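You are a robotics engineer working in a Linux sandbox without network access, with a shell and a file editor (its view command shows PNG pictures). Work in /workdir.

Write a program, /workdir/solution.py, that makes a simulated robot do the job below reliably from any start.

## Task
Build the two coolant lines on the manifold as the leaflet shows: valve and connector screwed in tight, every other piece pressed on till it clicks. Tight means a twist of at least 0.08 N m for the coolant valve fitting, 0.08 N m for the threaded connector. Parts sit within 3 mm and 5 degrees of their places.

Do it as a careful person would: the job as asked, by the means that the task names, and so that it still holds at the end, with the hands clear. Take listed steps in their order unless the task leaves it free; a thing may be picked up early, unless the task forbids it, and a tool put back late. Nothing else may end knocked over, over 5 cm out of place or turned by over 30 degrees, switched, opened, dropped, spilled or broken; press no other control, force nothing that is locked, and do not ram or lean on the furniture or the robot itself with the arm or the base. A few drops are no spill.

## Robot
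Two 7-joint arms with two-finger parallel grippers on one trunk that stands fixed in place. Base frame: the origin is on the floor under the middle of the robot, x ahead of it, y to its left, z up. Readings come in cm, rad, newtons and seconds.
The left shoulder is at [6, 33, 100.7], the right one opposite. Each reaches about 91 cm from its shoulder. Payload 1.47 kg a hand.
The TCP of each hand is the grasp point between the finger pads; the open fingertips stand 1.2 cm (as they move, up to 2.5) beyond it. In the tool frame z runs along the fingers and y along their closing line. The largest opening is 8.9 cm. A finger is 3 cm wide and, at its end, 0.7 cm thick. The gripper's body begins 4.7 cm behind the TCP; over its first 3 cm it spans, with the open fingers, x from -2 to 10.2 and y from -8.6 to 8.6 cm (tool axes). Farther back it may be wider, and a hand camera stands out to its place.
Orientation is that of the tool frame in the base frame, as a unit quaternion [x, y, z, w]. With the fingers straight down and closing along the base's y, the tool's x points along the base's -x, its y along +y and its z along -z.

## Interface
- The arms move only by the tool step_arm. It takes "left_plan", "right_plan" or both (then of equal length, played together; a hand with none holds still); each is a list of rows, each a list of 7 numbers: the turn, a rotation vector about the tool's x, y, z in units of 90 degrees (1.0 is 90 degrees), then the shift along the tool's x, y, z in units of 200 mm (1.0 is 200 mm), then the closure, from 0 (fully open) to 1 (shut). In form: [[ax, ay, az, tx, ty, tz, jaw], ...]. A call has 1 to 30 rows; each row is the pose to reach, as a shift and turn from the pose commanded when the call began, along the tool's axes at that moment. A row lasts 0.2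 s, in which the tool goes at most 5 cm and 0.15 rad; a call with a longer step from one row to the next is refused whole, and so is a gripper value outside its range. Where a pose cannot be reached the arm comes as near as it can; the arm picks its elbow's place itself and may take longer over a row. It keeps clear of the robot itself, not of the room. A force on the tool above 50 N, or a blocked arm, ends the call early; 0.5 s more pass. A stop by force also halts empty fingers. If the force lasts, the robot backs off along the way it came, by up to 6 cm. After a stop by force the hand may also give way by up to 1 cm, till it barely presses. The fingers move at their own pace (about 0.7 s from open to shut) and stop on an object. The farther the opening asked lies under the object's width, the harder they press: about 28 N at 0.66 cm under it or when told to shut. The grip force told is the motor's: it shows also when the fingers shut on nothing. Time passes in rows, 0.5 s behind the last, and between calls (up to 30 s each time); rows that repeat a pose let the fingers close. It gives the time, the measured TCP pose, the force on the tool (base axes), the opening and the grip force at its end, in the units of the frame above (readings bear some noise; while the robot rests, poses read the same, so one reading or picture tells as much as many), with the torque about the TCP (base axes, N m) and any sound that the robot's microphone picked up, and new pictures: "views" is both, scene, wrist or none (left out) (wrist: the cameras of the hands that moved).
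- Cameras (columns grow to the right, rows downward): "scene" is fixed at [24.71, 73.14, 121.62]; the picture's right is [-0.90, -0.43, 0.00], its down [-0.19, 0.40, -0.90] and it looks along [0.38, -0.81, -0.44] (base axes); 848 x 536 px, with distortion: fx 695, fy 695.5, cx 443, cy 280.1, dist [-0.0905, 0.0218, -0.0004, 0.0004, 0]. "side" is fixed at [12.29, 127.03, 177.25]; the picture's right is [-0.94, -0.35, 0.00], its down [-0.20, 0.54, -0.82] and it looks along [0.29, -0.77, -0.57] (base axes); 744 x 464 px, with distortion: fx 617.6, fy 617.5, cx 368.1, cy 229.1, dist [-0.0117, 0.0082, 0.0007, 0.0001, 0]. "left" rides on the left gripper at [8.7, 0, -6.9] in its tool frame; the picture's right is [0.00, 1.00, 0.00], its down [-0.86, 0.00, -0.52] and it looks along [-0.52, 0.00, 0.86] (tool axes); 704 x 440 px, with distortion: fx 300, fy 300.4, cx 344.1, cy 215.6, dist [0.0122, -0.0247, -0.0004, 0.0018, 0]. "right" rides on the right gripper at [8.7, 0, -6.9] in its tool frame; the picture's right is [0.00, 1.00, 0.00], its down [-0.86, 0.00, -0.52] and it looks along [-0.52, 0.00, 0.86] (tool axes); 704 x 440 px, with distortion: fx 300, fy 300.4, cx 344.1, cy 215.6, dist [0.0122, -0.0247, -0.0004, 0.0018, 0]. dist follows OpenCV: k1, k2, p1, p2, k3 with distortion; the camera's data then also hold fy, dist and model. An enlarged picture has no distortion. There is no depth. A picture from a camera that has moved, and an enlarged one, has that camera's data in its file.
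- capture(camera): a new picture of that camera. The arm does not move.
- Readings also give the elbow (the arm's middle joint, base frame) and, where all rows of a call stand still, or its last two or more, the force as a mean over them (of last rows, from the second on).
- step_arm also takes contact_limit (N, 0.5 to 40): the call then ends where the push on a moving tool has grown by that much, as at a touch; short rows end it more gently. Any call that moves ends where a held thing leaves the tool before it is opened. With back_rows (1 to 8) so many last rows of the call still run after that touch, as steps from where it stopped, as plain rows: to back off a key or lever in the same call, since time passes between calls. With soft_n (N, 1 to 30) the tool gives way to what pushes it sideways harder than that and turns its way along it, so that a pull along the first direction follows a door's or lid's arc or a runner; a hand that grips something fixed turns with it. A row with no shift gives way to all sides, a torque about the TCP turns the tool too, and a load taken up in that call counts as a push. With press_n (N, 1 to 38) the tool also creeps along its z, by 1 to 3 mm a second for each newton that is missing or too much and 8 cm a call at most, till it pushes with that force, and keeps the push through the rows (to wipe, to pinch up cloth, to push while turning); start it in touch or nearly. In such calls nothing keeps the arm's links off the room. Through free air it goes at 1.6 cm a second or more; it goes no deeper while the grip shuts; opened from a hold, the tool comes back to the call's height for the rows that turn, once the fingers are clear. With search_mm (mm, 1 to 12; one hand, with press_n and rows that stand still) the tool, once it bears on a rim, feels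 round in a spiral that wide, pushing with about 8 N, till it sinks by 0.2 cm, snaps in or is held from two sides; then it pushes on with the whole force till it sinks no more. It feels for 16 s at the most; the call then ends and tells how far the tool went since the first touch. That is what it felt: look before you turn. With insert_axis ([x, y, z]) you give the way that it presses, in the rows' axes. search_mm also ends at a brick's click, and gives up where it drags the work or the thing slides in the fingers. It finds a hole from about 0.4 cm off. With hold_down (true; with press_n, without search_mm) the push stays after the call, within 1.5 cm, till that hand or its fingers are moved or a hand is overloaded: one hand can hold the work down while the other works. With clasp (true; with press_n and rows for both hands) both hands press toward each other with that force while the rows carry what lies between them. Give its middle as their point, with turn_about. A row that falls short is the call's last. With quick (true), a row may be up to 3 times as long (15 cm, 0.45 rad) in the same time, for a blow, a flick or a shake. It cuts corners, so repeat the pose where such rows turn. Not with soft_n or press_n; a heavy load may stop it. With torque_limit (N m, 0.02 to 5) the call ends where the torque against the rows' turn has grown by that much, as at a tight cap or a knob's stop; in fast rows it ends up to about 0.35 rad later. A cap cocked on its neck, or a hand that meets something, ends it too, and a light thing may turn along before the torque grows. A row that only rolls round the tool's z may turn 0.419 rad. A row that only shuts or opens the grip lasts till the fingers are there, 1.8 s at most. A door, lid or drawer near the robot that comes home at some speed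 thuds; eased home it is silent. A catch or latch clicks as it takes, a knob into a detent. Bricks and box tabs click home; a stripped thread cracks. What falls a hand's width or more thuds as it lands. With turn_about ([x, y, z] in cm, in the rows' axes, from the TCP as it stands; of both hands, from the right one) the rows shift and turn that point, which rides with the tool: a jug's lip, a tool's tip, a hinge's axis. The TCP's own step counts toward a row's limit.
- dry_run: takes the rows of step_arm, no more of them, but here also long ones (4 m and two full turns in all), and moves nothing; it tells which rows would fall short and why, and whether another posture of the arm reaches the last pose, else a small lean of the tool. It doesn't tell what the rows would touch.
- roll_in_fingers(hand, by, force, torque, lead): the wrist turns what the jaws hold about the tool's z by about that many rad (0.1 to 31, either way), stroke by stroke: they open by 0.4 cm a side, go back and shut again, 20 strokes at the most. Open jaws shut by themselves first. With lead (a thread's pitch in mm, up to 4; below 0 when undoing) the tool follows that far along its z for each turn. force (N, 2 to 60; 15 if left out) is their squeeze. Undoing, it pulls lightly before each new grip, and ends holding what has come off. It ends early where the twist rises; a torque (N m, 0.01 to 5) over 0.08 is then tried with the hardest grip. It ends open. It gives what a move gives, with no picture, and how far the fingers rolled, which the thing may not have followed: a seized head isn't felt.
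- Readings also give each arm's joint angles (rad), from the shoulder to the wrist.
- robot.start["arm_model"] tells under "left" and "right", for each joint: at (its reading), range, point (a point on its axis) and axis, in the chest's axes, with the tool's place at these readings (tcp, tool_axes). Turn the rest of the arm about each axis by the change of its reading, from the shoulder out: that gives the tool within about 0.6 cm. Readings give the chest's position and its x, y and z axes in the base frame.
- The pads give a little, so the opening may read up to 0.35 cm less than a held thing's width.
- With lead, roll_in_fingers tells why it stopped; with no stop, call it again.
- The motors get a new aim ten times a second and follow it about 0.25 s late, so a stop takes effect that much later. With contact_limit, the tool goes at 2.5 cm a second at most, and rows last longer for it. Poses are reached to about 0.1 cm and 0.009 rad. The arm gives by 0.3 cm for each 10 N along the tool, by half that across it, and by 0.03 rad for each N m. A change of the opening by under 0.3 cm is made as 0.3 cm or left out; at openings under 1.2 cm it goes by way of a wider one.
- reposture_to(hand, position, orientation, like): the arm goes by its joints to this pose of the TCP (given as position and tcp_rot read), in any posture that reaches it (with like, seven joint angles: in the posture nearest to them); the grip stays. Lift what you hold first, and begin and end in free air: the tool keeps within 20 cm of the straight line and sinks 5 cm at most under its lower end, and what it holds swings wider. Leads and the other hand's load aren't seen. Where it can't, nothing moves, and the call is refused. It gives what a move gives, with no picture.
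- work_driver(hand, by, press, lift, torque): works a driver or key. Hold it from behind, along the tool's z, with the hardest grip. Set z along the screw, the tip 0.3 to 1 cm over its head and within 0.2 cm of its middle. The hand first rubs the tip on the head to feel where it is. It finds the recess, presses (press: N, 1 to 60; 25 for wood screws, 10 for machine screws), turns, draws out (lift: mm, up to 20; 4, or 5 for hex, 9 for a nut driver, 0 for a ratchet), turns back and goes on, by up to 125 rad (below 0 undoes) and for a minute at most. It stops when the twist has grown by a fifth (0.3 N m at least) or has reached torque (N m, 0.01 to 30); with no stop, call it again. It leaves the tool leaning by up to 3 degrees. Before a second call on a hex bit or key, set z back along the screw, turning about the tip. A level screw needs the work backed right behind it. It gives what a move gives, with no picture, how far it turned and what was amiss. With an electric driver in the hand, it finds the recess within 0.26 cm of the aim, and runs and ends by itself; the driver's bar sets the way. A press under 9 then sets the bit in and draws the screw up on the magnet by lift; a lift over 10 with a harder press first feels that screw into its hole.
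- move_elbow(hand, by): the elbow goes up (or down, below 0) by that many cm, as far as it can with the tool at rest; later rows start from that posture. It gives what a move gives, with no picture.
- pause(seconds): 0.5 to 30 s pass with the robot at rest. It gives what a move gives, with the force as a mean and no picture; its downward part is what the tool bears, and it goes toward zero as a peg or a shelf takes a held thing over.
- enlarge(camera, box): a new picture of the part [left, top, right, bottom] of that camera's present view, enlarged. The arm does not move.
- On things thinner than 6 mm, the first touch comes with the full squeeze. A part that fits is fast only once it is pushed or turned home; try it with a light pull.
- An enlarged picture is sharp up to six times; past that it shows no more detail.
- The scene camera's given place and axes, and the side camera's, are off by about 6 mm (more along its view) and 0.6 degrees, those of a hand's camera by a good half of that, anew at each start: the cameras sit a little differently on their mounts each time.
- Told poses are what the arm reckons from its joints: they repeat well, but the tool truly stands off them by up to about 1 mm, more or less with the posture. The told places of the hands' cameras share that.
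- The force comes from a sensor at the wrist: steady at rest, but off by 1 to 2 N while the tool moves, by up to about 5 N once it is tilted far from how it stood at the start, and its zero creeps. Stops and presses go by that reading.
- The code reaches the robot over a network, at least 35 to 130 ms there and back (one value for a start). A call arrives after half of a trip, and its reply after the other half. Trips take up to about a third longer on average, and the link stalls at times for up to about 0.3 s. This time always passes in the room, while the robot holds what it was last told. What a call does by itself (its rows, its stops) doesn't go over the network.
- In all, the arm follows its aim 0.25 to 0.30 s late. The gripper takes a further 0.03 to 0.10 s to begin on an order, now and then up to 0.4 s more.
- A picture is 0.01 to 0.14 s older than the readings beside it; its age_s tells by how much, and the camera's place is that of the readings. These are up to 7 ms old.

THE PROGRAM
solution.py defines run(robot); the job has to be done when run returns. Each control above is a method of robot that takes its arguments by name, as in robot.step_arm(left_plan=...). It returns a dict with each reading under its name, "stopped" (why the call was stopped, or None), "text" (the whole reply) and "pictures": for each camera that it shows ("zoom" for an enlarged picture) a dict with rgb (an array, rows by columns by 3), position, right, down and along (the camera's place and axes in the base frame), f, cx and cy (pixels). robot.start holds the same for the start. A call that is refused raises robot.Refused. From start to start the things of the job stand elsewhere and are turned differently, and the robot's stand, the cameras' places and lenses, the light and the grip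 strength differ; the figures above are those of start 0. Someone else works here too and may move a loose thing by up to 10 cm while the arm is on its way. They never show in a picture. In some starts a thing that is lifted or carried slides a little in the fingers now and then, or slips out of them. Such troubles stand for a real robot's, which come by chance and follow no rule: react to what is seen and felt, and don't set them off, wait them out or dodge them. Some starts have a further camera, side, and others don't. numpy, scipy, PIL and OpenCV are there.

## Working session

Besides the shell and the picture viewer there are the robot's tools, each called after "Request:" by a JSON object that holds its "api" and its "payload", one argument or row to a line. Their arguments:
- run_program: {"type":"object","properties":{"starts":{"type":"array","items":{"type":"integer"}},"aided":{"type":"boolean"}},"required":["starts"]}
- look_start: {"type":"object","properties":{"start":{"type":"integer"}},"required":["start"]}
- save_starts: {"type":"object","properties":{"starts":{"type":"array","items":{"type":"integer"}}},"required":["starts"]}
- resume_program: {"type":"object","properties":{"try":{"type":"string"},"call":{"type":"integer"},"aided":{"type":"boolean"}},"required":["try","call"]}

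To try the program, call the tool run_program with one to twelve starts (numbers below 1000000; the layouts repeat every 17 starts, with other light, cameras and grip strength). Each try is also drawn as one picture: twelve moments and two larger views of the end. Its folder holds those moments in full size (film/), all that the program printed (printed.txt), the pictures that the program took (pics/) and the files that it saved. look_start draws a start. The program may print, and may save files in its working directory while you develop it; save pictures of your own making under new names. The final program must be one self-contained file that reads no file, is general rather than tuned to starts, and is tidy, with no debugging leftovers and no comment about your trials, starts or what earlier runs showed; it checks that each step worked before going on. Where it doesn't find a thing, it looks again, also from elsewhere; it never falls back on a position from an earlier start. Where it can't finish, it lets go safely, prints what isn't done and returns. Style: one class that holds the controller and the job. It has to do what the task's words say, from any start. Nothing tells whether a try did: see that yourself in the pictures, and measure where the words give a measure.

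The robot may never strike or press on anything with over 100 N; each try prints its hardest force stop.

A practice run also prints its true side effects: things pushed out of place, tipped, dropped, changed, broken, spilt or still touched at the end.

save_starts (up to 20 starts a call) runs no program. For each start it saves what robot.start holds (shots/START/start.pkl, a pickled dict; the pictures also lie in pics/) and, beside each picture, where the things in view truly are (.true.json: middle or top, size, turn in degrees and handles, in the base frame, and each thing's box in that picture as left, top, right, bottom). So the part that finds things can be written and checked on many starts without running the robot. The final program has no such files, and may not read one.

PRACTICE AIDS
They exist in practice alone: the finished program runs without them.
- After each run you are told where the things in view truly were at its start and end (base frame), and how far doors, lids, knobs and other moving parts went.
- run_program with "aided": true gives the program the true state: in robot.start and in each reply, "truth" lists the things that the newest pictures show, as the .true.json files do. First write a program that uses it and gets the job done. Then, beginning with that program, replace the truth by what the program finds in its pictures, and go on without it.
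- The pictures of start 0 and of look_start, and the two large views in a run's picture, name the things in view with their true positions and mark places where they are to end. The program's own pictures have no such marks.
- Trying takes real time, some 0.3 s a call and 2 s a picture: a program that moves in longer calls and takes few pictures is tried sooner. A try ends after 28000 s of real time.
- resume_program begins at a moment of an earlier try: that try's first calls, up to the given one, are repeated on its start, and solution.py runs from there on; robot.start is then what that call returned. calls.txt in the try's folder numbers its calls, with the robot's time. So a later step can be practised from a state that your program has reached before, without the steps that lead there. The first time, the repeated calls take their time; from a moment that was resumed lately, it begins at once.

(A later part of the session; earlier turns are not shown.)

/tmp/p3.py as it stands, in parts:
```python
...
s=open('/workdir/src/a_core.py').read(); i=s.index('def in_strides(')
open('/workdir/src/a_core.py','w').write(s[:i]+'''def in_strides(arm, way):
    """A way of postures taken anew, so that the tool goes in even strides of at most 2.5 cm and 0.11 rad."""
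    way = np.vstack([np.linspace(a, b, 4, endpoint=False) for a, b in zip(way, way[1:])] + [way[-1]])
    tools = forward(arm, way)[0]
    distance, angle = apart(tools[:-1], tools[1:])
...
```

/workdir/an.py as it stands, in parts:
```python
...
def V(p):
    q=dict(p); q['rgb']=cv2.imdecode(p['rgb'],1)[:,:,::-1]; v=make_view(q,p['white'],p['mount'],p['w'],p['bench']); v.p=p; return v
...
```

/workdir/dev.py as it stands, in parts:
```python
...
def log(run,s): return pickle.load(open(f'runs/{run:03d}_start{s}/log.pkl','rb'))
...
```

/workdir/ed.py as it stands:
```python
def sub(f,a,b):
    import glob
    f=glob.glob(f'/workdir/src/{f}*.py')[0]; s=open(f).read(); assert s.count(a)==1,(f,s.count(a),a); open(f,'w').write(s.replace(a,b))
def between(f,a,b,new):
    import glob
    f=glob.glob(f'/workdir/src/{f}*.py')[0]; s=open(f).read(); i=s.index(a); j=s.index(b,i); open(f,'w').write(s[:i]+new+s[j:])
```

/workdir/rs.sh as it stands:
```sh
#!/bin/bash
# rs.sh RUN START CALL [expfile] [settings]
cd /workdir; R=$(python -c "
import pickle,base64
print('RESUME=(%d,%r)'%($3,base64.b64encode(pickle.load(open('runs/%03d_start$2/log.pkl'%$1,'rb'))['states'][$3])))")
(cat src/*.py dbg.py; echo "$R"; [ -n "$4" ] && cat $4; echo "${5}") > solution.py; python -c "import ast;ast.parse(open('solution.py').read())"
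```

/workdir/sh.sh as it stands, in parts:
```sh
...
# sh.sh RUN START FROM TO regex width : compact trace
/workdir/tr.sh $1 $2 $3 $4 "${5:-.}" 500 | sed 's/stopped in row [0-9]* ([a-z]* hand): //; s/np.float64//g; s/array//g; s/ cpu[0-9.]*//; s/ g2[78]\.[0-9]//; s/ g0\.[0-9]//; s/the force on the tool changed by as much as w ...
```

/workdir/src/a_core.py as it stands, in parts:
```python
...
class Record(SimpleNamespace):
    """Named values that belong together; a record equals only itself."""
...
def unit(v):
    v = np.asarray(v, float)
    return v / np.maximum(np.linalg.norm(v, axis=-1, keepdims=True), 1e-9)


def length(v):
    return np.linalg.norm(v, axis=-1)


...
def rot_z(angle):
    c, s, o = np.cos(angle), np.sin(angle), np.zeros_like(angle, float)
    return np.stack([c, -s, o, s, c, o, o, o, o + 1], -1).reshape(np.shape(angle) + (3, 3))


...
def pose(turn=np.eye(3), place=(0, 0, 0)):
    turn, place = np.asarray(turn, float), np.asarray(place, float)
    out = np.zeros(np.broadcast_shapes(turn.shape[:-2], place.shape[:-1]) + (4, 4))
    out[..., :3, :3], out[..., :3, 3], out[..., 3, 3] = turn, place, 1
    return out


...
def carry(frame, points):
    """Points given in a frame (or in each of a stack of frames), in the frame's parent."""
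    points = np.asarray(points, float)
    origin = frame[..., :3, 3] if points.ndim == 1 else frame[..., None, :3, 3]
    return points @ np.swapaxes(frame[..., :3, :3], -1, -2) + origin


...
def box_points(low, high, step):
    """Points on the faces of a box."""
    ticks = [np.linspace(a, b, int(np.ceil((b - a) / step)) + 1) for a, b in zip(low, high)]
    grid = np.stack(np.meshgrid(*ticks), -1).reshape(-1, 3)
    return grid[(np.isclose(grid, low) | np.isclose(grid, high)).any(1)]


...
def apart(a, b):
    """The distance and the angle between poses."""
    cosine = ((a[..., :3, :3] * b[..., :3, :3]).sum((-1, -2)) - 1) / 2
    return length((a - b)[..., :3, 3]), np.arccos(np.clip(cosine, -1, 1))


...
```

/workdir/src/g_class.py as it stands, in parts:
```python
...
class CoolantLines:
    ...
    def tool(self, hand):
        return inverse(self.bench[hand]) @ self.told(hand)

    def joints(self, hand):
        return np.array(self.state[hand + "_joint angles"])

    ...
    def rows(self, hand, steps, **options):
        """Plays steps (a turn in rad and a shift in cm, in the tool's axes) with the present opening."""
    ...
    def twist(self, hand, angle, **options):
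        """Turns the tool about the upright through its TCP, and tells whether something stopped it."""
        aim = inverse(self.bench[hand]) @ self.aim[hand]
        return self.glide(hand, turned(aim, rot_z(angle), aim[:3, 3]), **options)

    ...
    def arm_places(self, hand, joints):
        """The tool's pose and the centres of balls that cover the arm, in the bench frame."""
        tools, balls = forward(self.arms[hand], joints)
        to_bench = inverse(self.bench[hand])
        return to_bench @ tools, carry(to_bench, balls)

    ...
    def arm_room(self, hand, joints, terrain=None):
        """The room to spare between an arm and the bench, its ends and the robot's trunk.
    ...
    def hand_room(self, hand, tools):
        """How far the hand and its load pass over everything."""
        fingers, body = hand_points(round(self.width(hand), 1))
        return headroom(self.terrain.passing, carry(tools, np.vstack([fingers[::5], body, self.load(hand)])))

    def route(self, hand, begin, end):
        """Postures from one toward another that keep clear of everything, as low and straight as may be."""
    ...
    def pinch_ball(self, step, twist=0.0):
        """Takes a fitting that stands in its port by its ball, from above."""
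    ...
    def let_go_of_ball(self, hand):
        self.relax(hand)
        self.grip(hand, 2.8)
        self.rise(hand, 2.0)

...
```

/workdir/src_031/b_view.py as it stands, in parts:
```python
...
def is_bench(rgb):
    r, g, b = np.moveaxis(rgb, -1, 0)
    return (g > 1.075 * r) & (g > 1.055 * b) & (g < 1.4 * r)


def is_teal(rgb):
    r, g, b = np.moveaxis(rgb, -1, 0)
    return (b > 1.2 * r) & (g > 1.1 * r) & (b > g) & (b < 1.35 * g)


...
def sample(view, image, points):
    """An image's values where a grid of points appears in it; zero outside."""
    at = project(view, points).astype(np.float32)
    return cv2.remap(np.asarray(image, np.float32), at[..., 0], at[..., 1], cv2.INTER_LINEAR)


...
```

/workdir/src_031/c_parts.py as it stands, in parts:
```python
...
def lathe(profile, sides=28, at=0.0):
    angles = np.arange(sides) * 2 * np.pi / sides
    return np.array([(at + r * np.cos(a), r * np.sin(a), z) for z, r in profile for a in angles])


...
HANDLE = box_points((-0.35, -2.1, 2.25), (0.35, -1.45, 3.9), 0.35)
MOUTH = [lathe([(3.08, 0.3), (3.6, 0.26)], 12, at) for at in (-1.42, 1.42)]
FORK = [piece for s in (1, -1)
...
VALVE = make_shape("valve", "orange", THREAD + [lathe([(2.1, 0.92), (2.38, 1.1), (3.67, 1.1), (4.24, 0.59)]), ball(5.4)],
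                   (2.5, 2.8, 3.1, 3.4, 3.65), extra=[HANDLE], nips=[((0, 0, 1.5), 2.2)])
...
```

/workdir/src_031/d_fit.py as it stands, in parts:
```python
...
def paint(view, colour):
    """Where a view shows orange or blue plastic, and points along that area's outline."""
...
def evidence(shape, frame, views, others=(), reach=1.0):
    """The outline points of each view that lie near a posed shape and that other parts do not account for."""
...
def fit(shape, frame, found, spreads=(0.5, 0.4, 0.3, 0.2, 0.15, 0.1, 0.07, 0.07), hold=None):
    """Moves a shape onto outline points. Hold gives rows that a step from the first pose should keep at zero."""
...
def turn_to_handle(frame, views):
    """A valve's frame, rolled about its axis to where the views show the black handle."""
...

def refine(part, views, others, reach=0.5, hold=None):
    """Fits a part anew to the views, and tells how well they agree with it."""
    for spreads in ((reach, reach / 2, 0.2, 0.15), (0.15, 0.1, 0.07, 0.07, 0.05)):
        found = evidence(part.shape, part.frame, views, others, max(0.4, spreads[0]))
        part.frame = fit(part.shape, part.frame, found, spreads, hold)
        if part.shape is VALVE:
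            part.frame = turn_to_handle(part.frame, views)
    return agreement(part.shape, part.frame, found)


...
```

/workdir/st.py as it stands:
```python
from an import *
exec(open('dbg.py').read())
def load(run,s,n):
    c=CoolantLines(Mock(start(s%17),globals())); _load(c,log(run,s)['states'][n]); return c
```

View /workdir/v/a.png

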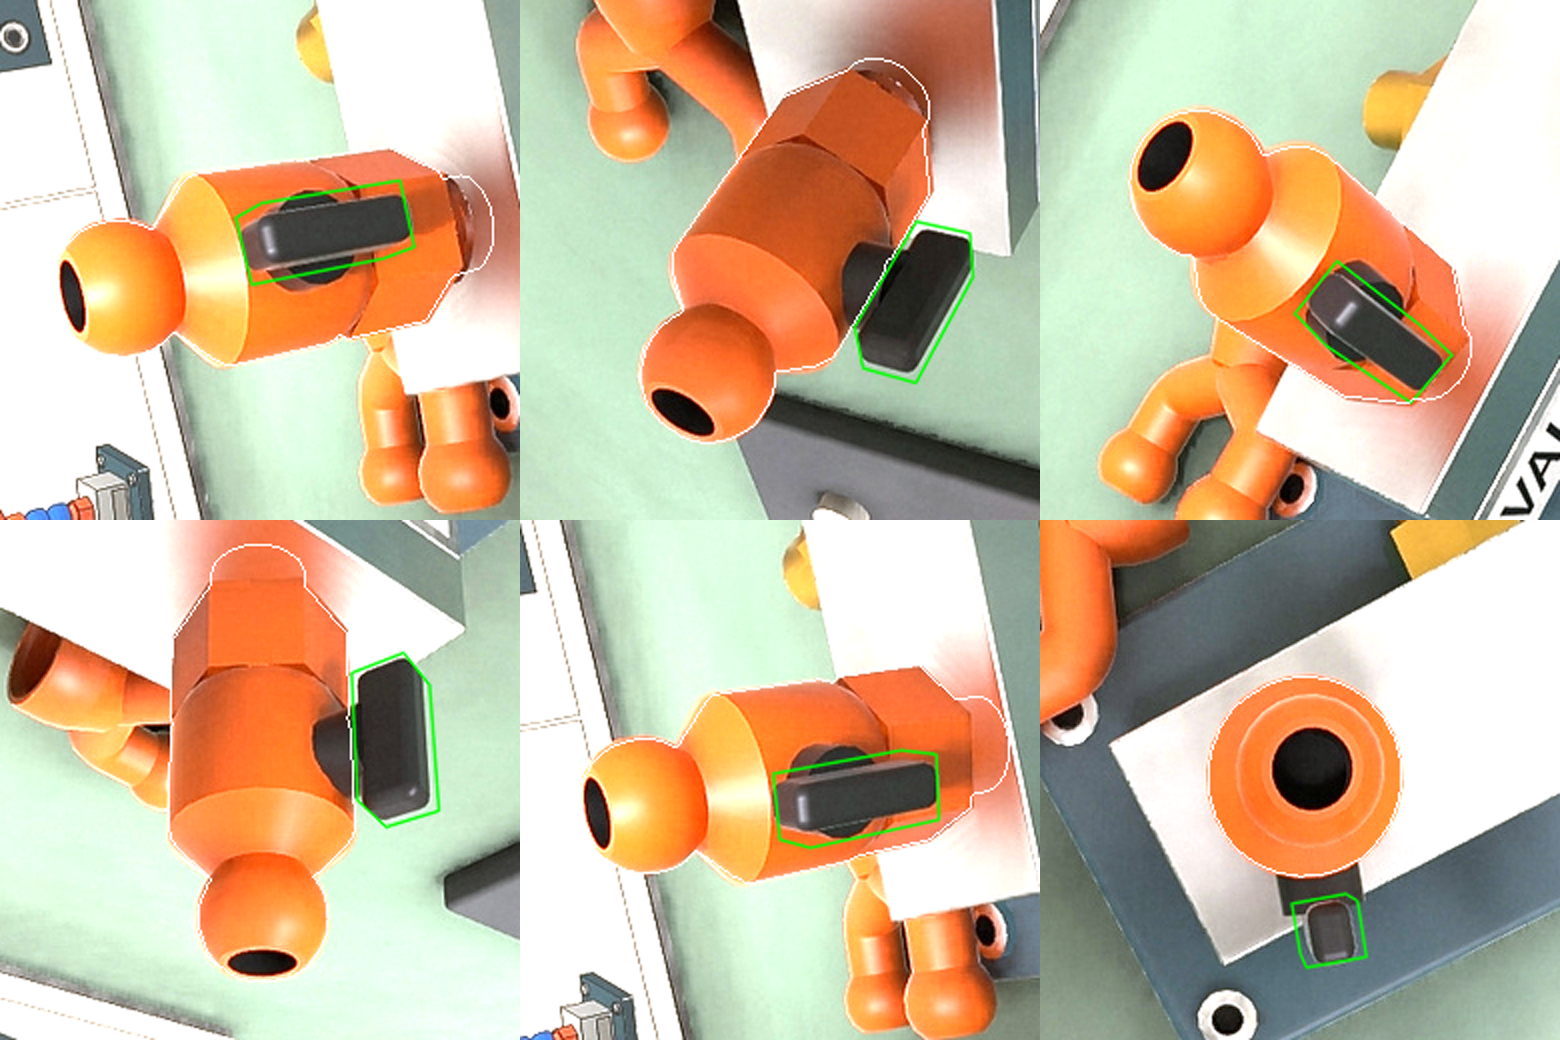

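```bash
cd /workdir && cat > t21.py <<'E'
from an import *
P=log(39,2)['pics']
for ii,yaw,z in(((39,40),-91,3.1),((41,42),-107,2.7),((43,44),-107,2.7),((43,),-107,2.7),((44,),-107,2.7)):
    vs=[V(P[i]) for i in ii]; f=pose(rot_z(np.radians(yaw)),(0,3.6,z))
    g=turn_to_handle(f,vs); print(ii,np.degrees(np.arctan2(g[1,0],g[0,0])))
    for view in vs:
        light, orange = view.soft.mean(-1), paint(view, "orange").mask
        around = carry(f, lathe([(height, 2.9) for height in (1.5, 3.3, 5.1)]))[None]
        plain = (sample(view, orange, around) < 0.1) & (sample(view, view.open, around) > 0.9)
        pts=carry(f,HANDLE)[None]
        print('  ',plain.sum(),np.median(sample(view, light, around)[plain]),sample(view,is_bench(view.soft),pts).mean(),sample(view,is_teal(view.soft),pts).mean(),sample(view,orange,pts).mean())
E
python t21.py
```

```text
(39, 40) -91.68901691134093
   68 108.528015 0.0 0.0 0.4364559
   62 88.02467 0.2525 0.0 0.00013753657
(41, 42) -104.0
   62 98.13726 0.22580078 0.0 0.40907085
   64 103.397 0.26125 0.0 0.002258507
(43, 44) -102.56280785063923
   65 106.490746 0.020351563 0.0 0.46907428
   76 55.813293 0.0 0.29716796 0.0
(43,) -101.0
   65 106.490746 0.020351563 0.0 0.46907428
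(44,) 77.59738700667856
   76 55.813293 0.0 0.29716796 0.0
```

```bash
cd /workdir && cat > t21.py <<'E'
from an import *
import an
LEVER = np.vstack([box_points((-0.24, -2.08, 2.3), (0.24, -1.5, 3.86), 0.12),
                   lathe([(1.15, 0.43), (1.3, 0.43), (1.45, 0.43)], 16)[:, [0, 2, 1]] * [1, -1, 1] + 3.08 * Z])
def turn_to_handle(frame, views):
    """A valve's frame, rolled about its axis to where the views show the black handle."""
    rolls = np.radians(np.arange(0, 360, 2))
    points = carry(frame @ pose(rot_z(rolls)), LEVER)
    score = 5 * np.minimum(0, points[..., 2].min(1) + 0.15)
    for view in views:
        tone, orange = view.soft.mean(-1) + 2 * np.ptp(view.soft, axis=-1), paint(view, "orange").mask
        around = carry(frame, lathe([(height, 2.9) for height in (1.5, 3.3, 5.1)]))[None]
        plain = (sample(view, orange, around) < 0.1) & (sample(view, view.open, around) > 0.9)
        if plain.sum() > 30:
            dark = np.clip((1 - tone / min(0.85 * np.median(sample(view, tone, around)[plain]), 75)) / 0.15, -1, 1)
            middle = carry(frame, 3 * Z)
            sight = unit(view.eye - middle)
            across_only = 30 * np.vstack([np.eye(6)[3:], [*sight, 0, 0, 0]])
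            slip = (fit(VALVE, frame, evidence(VALVE, frame, [view], (), 0.3), (0.1, 0.05), across_only) - frame)[:3, 3]
            hidden = ((points - middle) @ sight < 0.3) * sample(view, orange, points + slip)
            seen = sample(view, dark * view.open, points + slip) * (1 - hidden)
            score = score + seen.mean(1) * min(1, view.focal / length(view.eye - middle) / 30)
    near = np.cos(rolls - rolls[score.argmax()]) > 0.8
    weight = near * np.maximum(0, score - score.max() + 0.15 * (score.max() - np.median(score)) + 1e-6)
    return frame @ pose(rot_z(np.angle(weight @ np.exp(1j * rolls))))
old=an.turn_to_handle
def test(P,ii,yaw,z):
    vs=[V(P[i]) for i in ii]; f=pose(rot_z(np.radians(yaw)),(0,3.6,z)); p=Record(shape=VALVE,frame=f); an.turn_to_handle=lambda f,v:f; refine(p,vs,[],0.3); f=p.frame
    Yw=lambda g:round((np.degrees(np.arctan2(g[1,0],g[0,0]))-yaw+180)%360-180,1)
    print(ii,'old',Yw(old(f,vs)),'new',Yw(turn_to_handle(f,vs)),[Yw(turn_to_handle(f,[v])) for v in vs],[unit(f[:3,3]+3*Z-v.eye).round(1) for v in vs])
P=log(39,2)['pics']
for a in(((39,40),-91,3.1),((41,42),-107,2.7),((43,44),-107,2.7)): test(P,*a)
for s,yaw in((2,-86),(4,-99)):
    P=log(37,s)['pics']; ii=[i for i,p in enumerate(P) if 'examine' in p['tag'] and len([1 for n,f in p['parts'] if abs(f[0,3])<.2 and abs(abs(f[1,3])-3.6)<.2])==1]
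    for k in range(0,len(ii),2): test(P,ii[k:k+2],yaw,[f for n,f in P[ii[k]]['parts'] if n=='valve'][0][2,3])
E
python t21.py | sed 's/np.float64//g; s/array//g'
```

```text
(39, 40) old 1.9 new 0.7 [(-0.5), (2.4)] [([ 0.9, -0.1, -0.4]), ([ 0.5,  0.7, -0.6])]
(41, 42) old 5.1 new 1.9 [(0.9), (3.4)] [([ 0.7, -0.2, -0.7]), ([ 0.6,  0.6, -0.5])]
(43, 44) old -170.7 new 1.2 [(1.8), (1.0)] [([ 0.9, -0.1, -0.5]), ([ 0. , -0.1, -1. ])]
[55, 56] old -111.1 new -113.0 [(-176.7), (-112.8)] [([ 0. , -0.4, -0.9]), ([ 0.4, -0.8, -0.5])]
[57, 58] old -3.3 new -1.5 [(-3.8), (-0.7)] [([ 0.5, -0.7, -0.6]), ([ 0.9, -0. , -0.5])]
[59, 60] old -0.8 new 2.8 [(1.6), (4.8)] [([ 0.8, -0.2, -0.6]), ([ 0.5,  0.7, -0.4])]
[61, 62] old -0.5 new -0.7 [(-0.8), (-0.6)] [([ 0.9, -0. , -0.5]), ([ 0.,  0., -1.])]
[34, 35] old -94.3 new -96.1 [(-168.1), (-95.7)] [([ 0.1, -0.4, -0.9]), ([ 0.5, -0.7, -0.6])]
[36, 37] old 4.1 new 5.0 [(6.2), (3.1)] [([ 0.8,  0. , -0.5]), ([ 0.7, -0.5, -0.5])]
[38, 39] old 6.3 new 8.2 [(6.8), (10.1)] [([ 0.7, -0.3, -0.6]), ([ 0.7,  0.4, -0.6])]
[40, 41] old 9.4 new 10.3 [(8.3), (12.7)] [([ 0.7, -0.3, -0.6]), ([ 0.7,  0.4, -0.6])]
[42, 43] old -4.3 new -0.5 [(-2.3), (2.2)] [([ 0.7, -0.3, -0.6]), ([ 0.7,  0.4, -0.6])]
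[44, 45] old -2.9 new -0.4 [(-1.9), (2.4)] [([ 0.7, -0.3, -0.6]), ([ 0.7,  0.4, -0.6])]
```

```bash
cd /workdir && cat > e11.py <<'E'
def EXP(s,robot):
    import builtins
    def yaw(tag,h='left'):
        tz=s.state[h+'_ft_torque'][2]
        r=robot.capture(camera=h); T=r['truth']
        v=[t for t in T if 'valve' in t['name']]
        tl=s.tool(h); builtins.print(tag,v and v[0]['yaw'],'tool %.1f'%np.degrees(np.arctan2(tl[1,0],tl[0,0])),'Tz',tz,'later',r[h+'_ft_torque'][2])
    st=s.steps[0]
    hand,_=s.pinch_ball(st,-1.7); yaw('pinched',hand)
    s.twist(hand,-0.55); yaw('a',hand)
    for i in range(13):
        s.rows(hand,[[0,0,0.05,0,0,0]]); yaw(i,hand)
    s.let_go_of_ball(hand); yaw('end',hand)
E
./rs.sh 39 2 186 e11.py
```

```text
(no output)
```

Request:
{"api": "resume_program", "payload": {
  "try": "039_start2",
  "call": 186,
  "aided": true
}}

```text
start 2: the program ran to its end; ended at 419 s after 9 calls; force stops 0; side effects: cl valve is still touched; picture: runs/041_start2/film.png
truly, at the start (base frame, cm): coolant valve fitting middle [74.0, 21.5, 72.9], turned -178.0 degrees; threaded connector middle [56.1, -3.8, 73.0], turned -156.0 degrees; short hose piece middle [62.5, -9.6, 73.0], turned -134.0 degrees; two-way branch middle [67.1, 5.6, 73.2], turned -179.0 degrees; round nozzle middle [50.4, -7.4, 72.8], turned -168.0 degrees; round nozzle middle [60.7, -21.9, 73.8], turned 33.0 degrees; long hose piece middle [74.2, -14.6, 73.0], turned -159.0 degrees; flat nozzle middle [71.9, -7.4, 72.8], turned 49.0 degrees; knurled chuck nut middle [58.2, 36.7, 74.3], turned -90.0 degrees; hose board middle [62.0, 22.7, 73.0], turned -90.0 degrees; depth stop middle [64.8, 36.7, 74.5], turned -90.0 degrees; chuck parts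 board middle [64.0, 36.7, 73.2], turned -90.0 degrees; long steel blank middle [70.6, 36.7, 77.2], turned -90.0 degrees; hose board middle [60.0, -20.5, 73.0], turned -93.0 degrees
truly, at the end (base frame, cm): coolant valve fitting middle [61.6, 3.5, 77.4], turned -48.0 degrees; threaded connector middle [56.1, -3.8, 73.0], turned -156.0 degrees; short hose piece middle [62.5, -9.6, 73.0], turned -134.0 degrees; two-way branch middle [67.1, 5.6, 73.2], turned -179.0 degrees; round nozzle middle [50.4, -7.4, 72.8], turned -168.0 degrees; round nozzle middle [60.7, -21.9, 73.8], turned 33.0 degrees; long hose piece middle [74.2, -14.6, 73.0], turned -159.0 degrees; flat nozzle middle [71.9, -7.4, 72.8], turned 49.0 degrees; hose board middle [62.0, 22.7, 73.0], turned -90.0 degrees; coolant line leaflet middle [86.9, -1.7, 86.7], turned -92.0 degrees; hose board middle [60.0, -20.5, 73.0], turned -93.0 degrees; depth stop middle [64.8, 36.7, 74.5], turned -90.0 degrees; knurled chuck nut middle [58.2, 36.7, 74.3], turned -90.0 degrees; chuck parts board middle [64.0, 36.7, 73.2], turned -90.0 degrees; long steel blank middle [70.6, 36.7, 77.2], turned -90.0 degrees; door middle [-5.0, -57.2, 99.9], turned to 0.0 degrees (shut 0.0, open 100.0)
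truly, parts that move: door turns from 0 (shut) to 100 (open) degrees: 0 at the start, 0 to 0 on the way, 0 at the end
Traceback (most recent call last):
  File "solution.py", line 1969, in run
    if EXP: EXP(s,robot)
            ~~~^^^^^^^^^
  File "solution.py", line 1985, in EXP
    hand,_=s.pinch_ball(st,-1.7); yaw('pinched',hand)
                                  ~~~^^^^^^^^^^^^^^^^
  File "solution.py", line 1983, in yaw
    tl=s.tool(h); builtins.print(tag,v and v[0]['yaw'],'tool %.1f'%np.degrees(np.arctan2(tl[1,0],tl[0,0])),'Tz',tz,'later',r[h+'_ft_torque'][2])
                                                                                                                           ~^^^^^^^^^^^^^^^^
KeyError: 'left_ft_torque'

calls 192 clock 419 cpu 1
```

```bash
cd /workdir && sed -i "s/,'later',r\[h+'_ft_torque'\]\[2\]//" e11.py && ./rs.sh 39 2 186 e11.py
```

```text
(no output)
```

Request:
{"api": "resume_program", "payload": {
  "try": "039_start2",
  "call": 186,
  "aided": true
}}

```text
start 2: the program ran to its end; ended at 437 s after 41 calls; force stops 0; side effects: none; picture: runs/042_start2/film.png
truly, at the start (base frame, cm): coolant valve fitting middle [74.0, 21.5, 72.9], turned -178.0 degrees; threaded connector middle [56.1, -3.8, 73.0], turned -156.0 degrees; short hose piece middle [62.5, -9.6, 73.0], turned -134.0 degrees; two-way branch middle [67.1, 5.6, 73.2], turned -179.0 degrees; round nozzle middle [50.4, -7.4, 72.8], turned -168.0 degrees; round nozzle middle [60.7, -21.9, 73.8], turned 33.0 degrees; long hose piece middle [74.2, -14.6, 73.0], turned -159.0 degrees; flat nozzle middle [71.9, -7.4, 72.8], turned 49.0 degrees; knurled chuck nut middle [58.2, 36.7, 74.3], turned -90.0 degrees; hose board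 middle [62.0, 22.7, 73.0], turned -90.0 degrees; depth stop middle [64.8, 36.7, 74.5], turned -90.0 degrees; chuck parts board middle [64.0, 36.7, 73.2], turned -90.0 degrees; long steel blank middle [70.6, 36.7, 77.2], turned -90.0 degrees; hose board middle [60.0, -20.5, 73.0], turned -93.0 degrees
truly, at the end (base frame, cm): coolant valve fitting middle [61.5, 3.9, 77.4], turned -107.0 degrees; threaded connector middle [56.1, -3.8, 73.0], turned -156.0 degrees; short hose piece middle [62.5, -9.6, 73.0], turned -134.0 degrees; two-way branch middle [67.1, 5.6, 73.2], turned -179.0 degrees; round nozzle middle [50.4, -7.4, 72.8], turned -168.0 degrees; round nozzle middle [60.7, -21.9, 73.8], turned 33.0 degrees; long hose piece middle [74.2, -14.6, 73.0], turned -159.0 degrees; flat nozzle middle [71.9, -7.4, 72.8], turned 49.0 degrees; hose board middle [62.0, 22.7, 73.0], turned -90.0 degrees; coolant line leaflet middle [86.9, -1.7, 86.7], turned -92.0 degrees; hose board middle [60.0, -20.5, 73.0], turned -93.0 degrees; depth stop middle [64.8, 36.7, 74.5], turned -90.0 degrees; knurled chuck nut middle [58.2, 36.7, 74.3], turned -90.0 degrees; long steel blank middle [70.6, 36.7, 77.2], turned -90.0 degrees; chuck parts board middle [64.0, 36.7, 73.2], turned -90.0 degrees; door middle [-5.0, -57.2, 99.9], turned to 0.0 degrees (shut 0.0, open 100.0)
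truly, parts that move: door turns from 0 (shut) to 100 (open) degrees: 0 at the start, 0 to 0 on the way, 0 at the end
pinched -48.0 tool -60.1 Tz -0.02
a -79.0 tool -91.6 Tz 0.01
0 -82.0 tool -94.2 Tz 0.02
1 -85.0 tool -97.2 Tz 0.05
2 -88.0 tool -100.0 Tz 0.07
3 -90.0 tool -102.7 Tz 0.05
4 -93.0 tool -105.5 Tz 0.09
5 -96.0 tool -108.4 Tz 0.1
6 -98.0 tool -111.2 Tz 0.11
7 -101.0 tool -113.9 Tz 0.15
8 -104.0 tool -117.0 Tz 0.14
9 -107.0 tool -119.7 Tz 0.15
10 -107.0 tool -122.7 Tz 0.19
11 -107.0 tool -125.3 Tz 0.19
12 -107.0 tool -128.4 Tz 0.19
end -107.0 tool -128.1 Tz 0.0
calls 209 clock 437 cpu 1
```

```bash
cd /workdir && for s in 2 4; do awk '/> (screw_in|tighten)/{printf "\n%s %s %s: ",$1,$3,$4; on=1; next} /> /{on=0} on&&/w1\.[45]/{match($0,/Tz[-0-9.]*/); a=substr($0,RSTART+2,RLENGTH-2); match($0,/q\[.*\]/); n=split(substr($0,RSTART+2,RLENGTH-3),q," "); printf "%s@%s ",a,q[n]} on&&/roll/{match($0,/rolled: [0-9.]*/); printf "%s ",substr($0,RSTART,RLENGTH)}' runs/037_start$s/trace.txt; done
```

```text
[196] screw_in valve: -0.01@-0.85 -0.01@-0.85 0.01@-0.11 0.0@-0.11 rolled: 17.558 -0.01@1.6 
[210] tighten valve: 0.01@0.6 0.03@0.69 0.04@0.78 0.07@0.82 0.06@0.85 0.07@0.88 0.08@0.91 0.12@0.94 0.1@0.98 0.14@1. 0.14@1.03 0.01@1.03 
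[237] tighten valve: 0.0@0.16 0.14@0.24 0.13@0.37 0.09@0.37 
[318] screw_in connector: -0.02@0.08 -0.02@0.08 0.0@-0.66 -0.01@-0.65 rolled: 17.558 0.0@-2.36 
[330] tighten connector: 0.0@-0.39 0.04@-0.48 0.05@-0.52 0.06@-0.55 0.07@-0.57 0.07@-0.61 0.1@-0.64 0.1@-0.67 0.11@-0.7 0.12@-0.74 0.12@-0.77 0.1@-0.8 0.06@-0.83 0.16@-0.87 0.14@-0.89 0.13@-0.89 
[169] screw_in valve: 0.02@-1.31 0.02@-1.3 0.03@-0.53 0.03@-0.53 rolled: 17.558 0.02@1.18 
[181] tighten valve: 0.01@0.12 0.02@0.22 0.03@0.31 0.03@0.41 0.05@0.5 0.07@0.54 0.08@0.57 0.1@0.6 0.11@0.63 0.12@0.67 0.12@0.7 0.13@0.73 0.15@0.76 0.13@0.79 0.1@0.79 
[271] screw_in connector: 0.01@-0.46 0.03@-0.46 0.03@0.33 0.02@0.33 rolled: 17.558 0.01@2.14 
[283] tighten connector: 0.02@0.06 0.07@0.15 0.07@0.18 0.08@0.22 0.1@0.25 0.11@0.28 0.12@0.32 0.13@0.35 0.14@0.38 0.14@0.42 0.15@0.46 0.13@0.49 0.13@0.53 0.16@0.56 0.15@0.59 0.03@0.59 
```

```bash
cd /workdir && python - <<'E'
from ed import *
between('d','def turn_to_handle','def refine','''def turn_to_handle(frame, views):
    """A valve's frame, rolled about its axis to where the views show the black handle."""
    rolls = np.radians(np.arange(0, 360, 2))
    points, middle = carry(frame @ pose(rot_z(rolls)), LEVER), carry(frame, 3 * Z)
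    around = carry(frame, lathe([(height, 2.9) for height in (1.5, 3.3, 5.1)]))[None]
    score = 5 * np.minimum(0, points[..., 2].min(1) + 0.15)
    for view in views:
        orange = paint(view, "orange").mask
        plain = (sample(view, orange, around) < 0.1) & (sample(view, view.open, around) > 0.9)
        if plain.sum() > 30:
            tone = view.soft.mean(-1) + 2 * np.ptp(view.soft, axis=-1)
            dark = np.clip((1 - tone / min(0.85 * np.median(sample(view, tone, around)[plain]), 75)) / 0.15, -1, 1)
            sight = unit(view.eye - middle)
            only_across = 30 * np.vstack([np.eye(6)[3:], [*sight, 0, 0, 0]])
            shift = (fit(VALVE, frame, evidence(VALVE, frame, [view], (), 0.3), (0.1, 0.05), only_across) - frame)[:3, 3]
            hidden = ((points - middle) @ sight < 0.3) * sample(view, orange, points + shift)
            seen = sample(view, dark * view.open, points + shift) * (1 - hidden)
            score = score + seen.mean(1) * min(1, view.focal / length(view.eye - middle) / 30)
    near = np.cos(rolls - rolls[score.argmax()]) > 0.8
    weight = near * np.maximum(0, score - score.max() + 0.15 * (score.max() - np.median(score)) + 1e-6)
    return frame @ pose(rot_z(np.angle(weight @ np.exp(1j * rolls))))


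''')
sub('c','MOUTH = [','''LEVER = np.vstack([box_points((-0.24, -2.12, 2.3), (0.24, -1.56, 3.86), 0.12),
                   lathe([(-1.15, 0.43), (-1.3, 0.43), (-1.45, 0.43)], 16)[:, [0, 2, 1]] + 3.08 * Z])
MOUTH = [''')
E
cat > t21.py <<'E'
from an import *
import an
new=an.turn_to_handle
def test(P,ii,yaw,z):
    vs=[V(P[i]) for i in ii]; f=pose(rot_z(np.radians(yaw)),(0,3.6,z)); p=Record(shape=VALVE,frame=f); refine(p,vs,[],0.3); f=p.frame
    Yw=lambda g:float(round((np.degrees(np.arctan2(g[1,0],g[0,0]))-yaw+180)%360-180,1))
    print(ii,Yw(f),[Yw(new(f,[v])) for v in vs],end=' | ')
for d in(0,0.1):
  an.LEVER=LEVER-d*Y*(LEVER[:,1:2]<-1.5)
  P=log(39,2)['pics']
  for a in(((39,40),-91,3.1),((41,42),-107,2.7),((43,44),-107,2.7)): test(P,*a)
  for s,yaw,ii in((2,-86,(61,62)),(4,-99,(42,43))): test(log(37,s)['pics'],ii,yaw,2.7)
  print()
E
python t21.py
cat > t22.py <<'E'
from st import *
import an
np.set_printoptions(precision=2,suppress=True,linewidth=200)
c=load(39,0,41); h='right'; print(c.joints(h),c.resting[h],c.lane,c.arm_room(h,c.resting[h]),c.arm_places(h,c.resting[h])[0][:3,3])
H=homing
def homing(*a):
    w=H(*a); t=c.arm_places(h,w)[0]; r=c.arm_room(h,w); print(len(w),w[-1],np.array(apart(t[-1],c.arm_places(h,a[2])[0])),c.hand_room(h,t).min().round(1),r.min().round(1),w[r.argmin()]); return w
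an.homing=homing; c.route(h,c.joints(h),c.resting[h])
E
python t22.py
```

```text
(39, 40) 0.8 [-0.5, 3.7] | (41, 42) 2.2 [0.9, 4.6] | (43, 44) 1.3 [1.7, -167.7] | (61, 62) -0.6 [-0.9, -0.6] | (42, 43) -0.4 [-2.4, 3.0] | 
(39, 40) 1.0 [-0.8, 7.7] | (41, 42) 2.8 [1.2, 8.5] | (43, 44) 1.4 [2.2, -170.5] | (61, 62) -0.6 [-1.1, 151.2] | (42, 43) -0.5 [-2.9, 4.7] | 
[ 0.7   0.11 -0.34  1.82  0.04  1.22  0.36] [ 0.   -0.81 -0.    2.53 -0.    1.42  0.  ] (np.float64(-39.231397454072805), np.float64(57.379999999999995)) 0.4037413988226959 [-30.99 -38.16  30.64]
21 [ 0.44 -0.86 -0.3   2.52 -0.23  1.46  0.27] [0. 0.] 16.3 -8.5 [ 0.44 -0.86 -0.3   2.52 -0.23  1.46  0.27]
21 [ 0.45 -0.86 -0.31  2.52 -0.23  1.46  0.27] [0. 0.] 16.3 -8.6 [ 0.45 -0.86 -0.31  2.52 -0.23  1.46  0.27]
22 [ 0.42 -0.86 -0.29  2.52 -0.22  1.46  0.26] [0. 0.] 16.3 -8.1 [ 0.42 -0.86 -0.29  2.52 -0.22  1.46  0.26]
24 [ 0.49 -0.87 -0.33  2.52 -0.25  1.47  0.29] [0. 0.] 16.3 -9.4 [ 0.49 -0.87 -0.33  2.52 -0.25  1.47  0.29]
24 [ 0.48 -0.87 -0.33  2.52 -0.25  1.46  0.29] [0. 0.] 16.3 -9.3 [ 0.48 -0.87 -0.33  2.52 -0.25  1.46  0.29]
25 [ 0.47 -0.87 -0.32  2.52 -0.24  1.46  0.28] [0. 0.] 16.3 -9.0 [ 0.47 -0.87 -0.32  2.52 -0.24  1.46  0.28]
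26 [ 0.51 -0.88 -0.34  2.52 -0.26  1.47  0.31] [0. 0.] 16.3 -9.9 [ 0.51 -0.88 -0.34  2.52 -0.26  1.47  0.31]
26 [ 0.5  -0.87 -0.34  2.52 -0.26  1.47  0.3 ] [0. 0.] 16.3 -9.7 [ 0.5  -0.87 -0.34  2.52 -0.26  1.47  0.3 ]
27 [ 0.49 -0.87 -0.34  2.52 -0.26  1.47  0.3 ] [0. 0.] 16.3 -9.6 [ 0.49 -0.87 -0.34  2.52 -0.26  1.47  0.3 ]
28 [ 0.53 -0.88 -0.36  2.52 -0.27  1.47  0.32] [0. 0.] 16.3 -10.3 [ 0.53 -0.88 -0.36  2.52 -0.27  1.47  0.32]
29 [ 0.52 -0.88 -0.35  2.52 -0.27  1.47  0.31] [0. 0.] 16.3 -10.1 [ 0.52 -0.88 -0.35  2.52 -0.27  1.47  0.31]
30 [ 0.52 -0.88 -0.35  2.52 -0.27  1.47  0.31] [0. 0.] 16.3 -10.1 [ 0.52 -0.88 -0.35  2.52 -0.27  1.47  0.31]
32 [ 0.53 -0.88 -0.36  2.52 -0.28  1.48  0.32] [0. 0.] 16.3 -10.5 [ 0.59 -0.88 -0.2   2.25 -0.31  1.37  0.37]
32 [ 0.52 -0.88 -0.36  2.52 -0.27  1.47  0.32] [0. 0.] 16.3 -10.3 [ 0.58 -0.87 -0.22  2.25 -0.3   1.35  0.37]
33 [ 0.53 -0.88 -0.36  2.52 -0.28  1.48  0.32] [0. 0.] 16.3 -10.5 [ 0.53 -0.88 -0.36  2.52 -0.28  1.48  0.32]
36 [ 0.52 -0.88 -0.35  2.52 -0.27  1.47  0.32] [0. 0.] 16.3 -10.7 [ 0.59 -0.92 -0.14  2.22 -0.36  1.24  0.41]
36 [ 0.51 -0.88 -0.35  2.52 -0.27  1.47  0.31] [0. 0.] 16.3 -10.5 [ 0.57 -0.92 -0.17  2.21 -0.36  1.23  0.41]
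37 [ 0.53 -0.88 -0.36  2.52 -0.28  1.48  0.32] [0. 0.] 16.3 -10.4 [ 0.53 -0.88 -0.36  2.52 -0.28  1.48  0.32]
```

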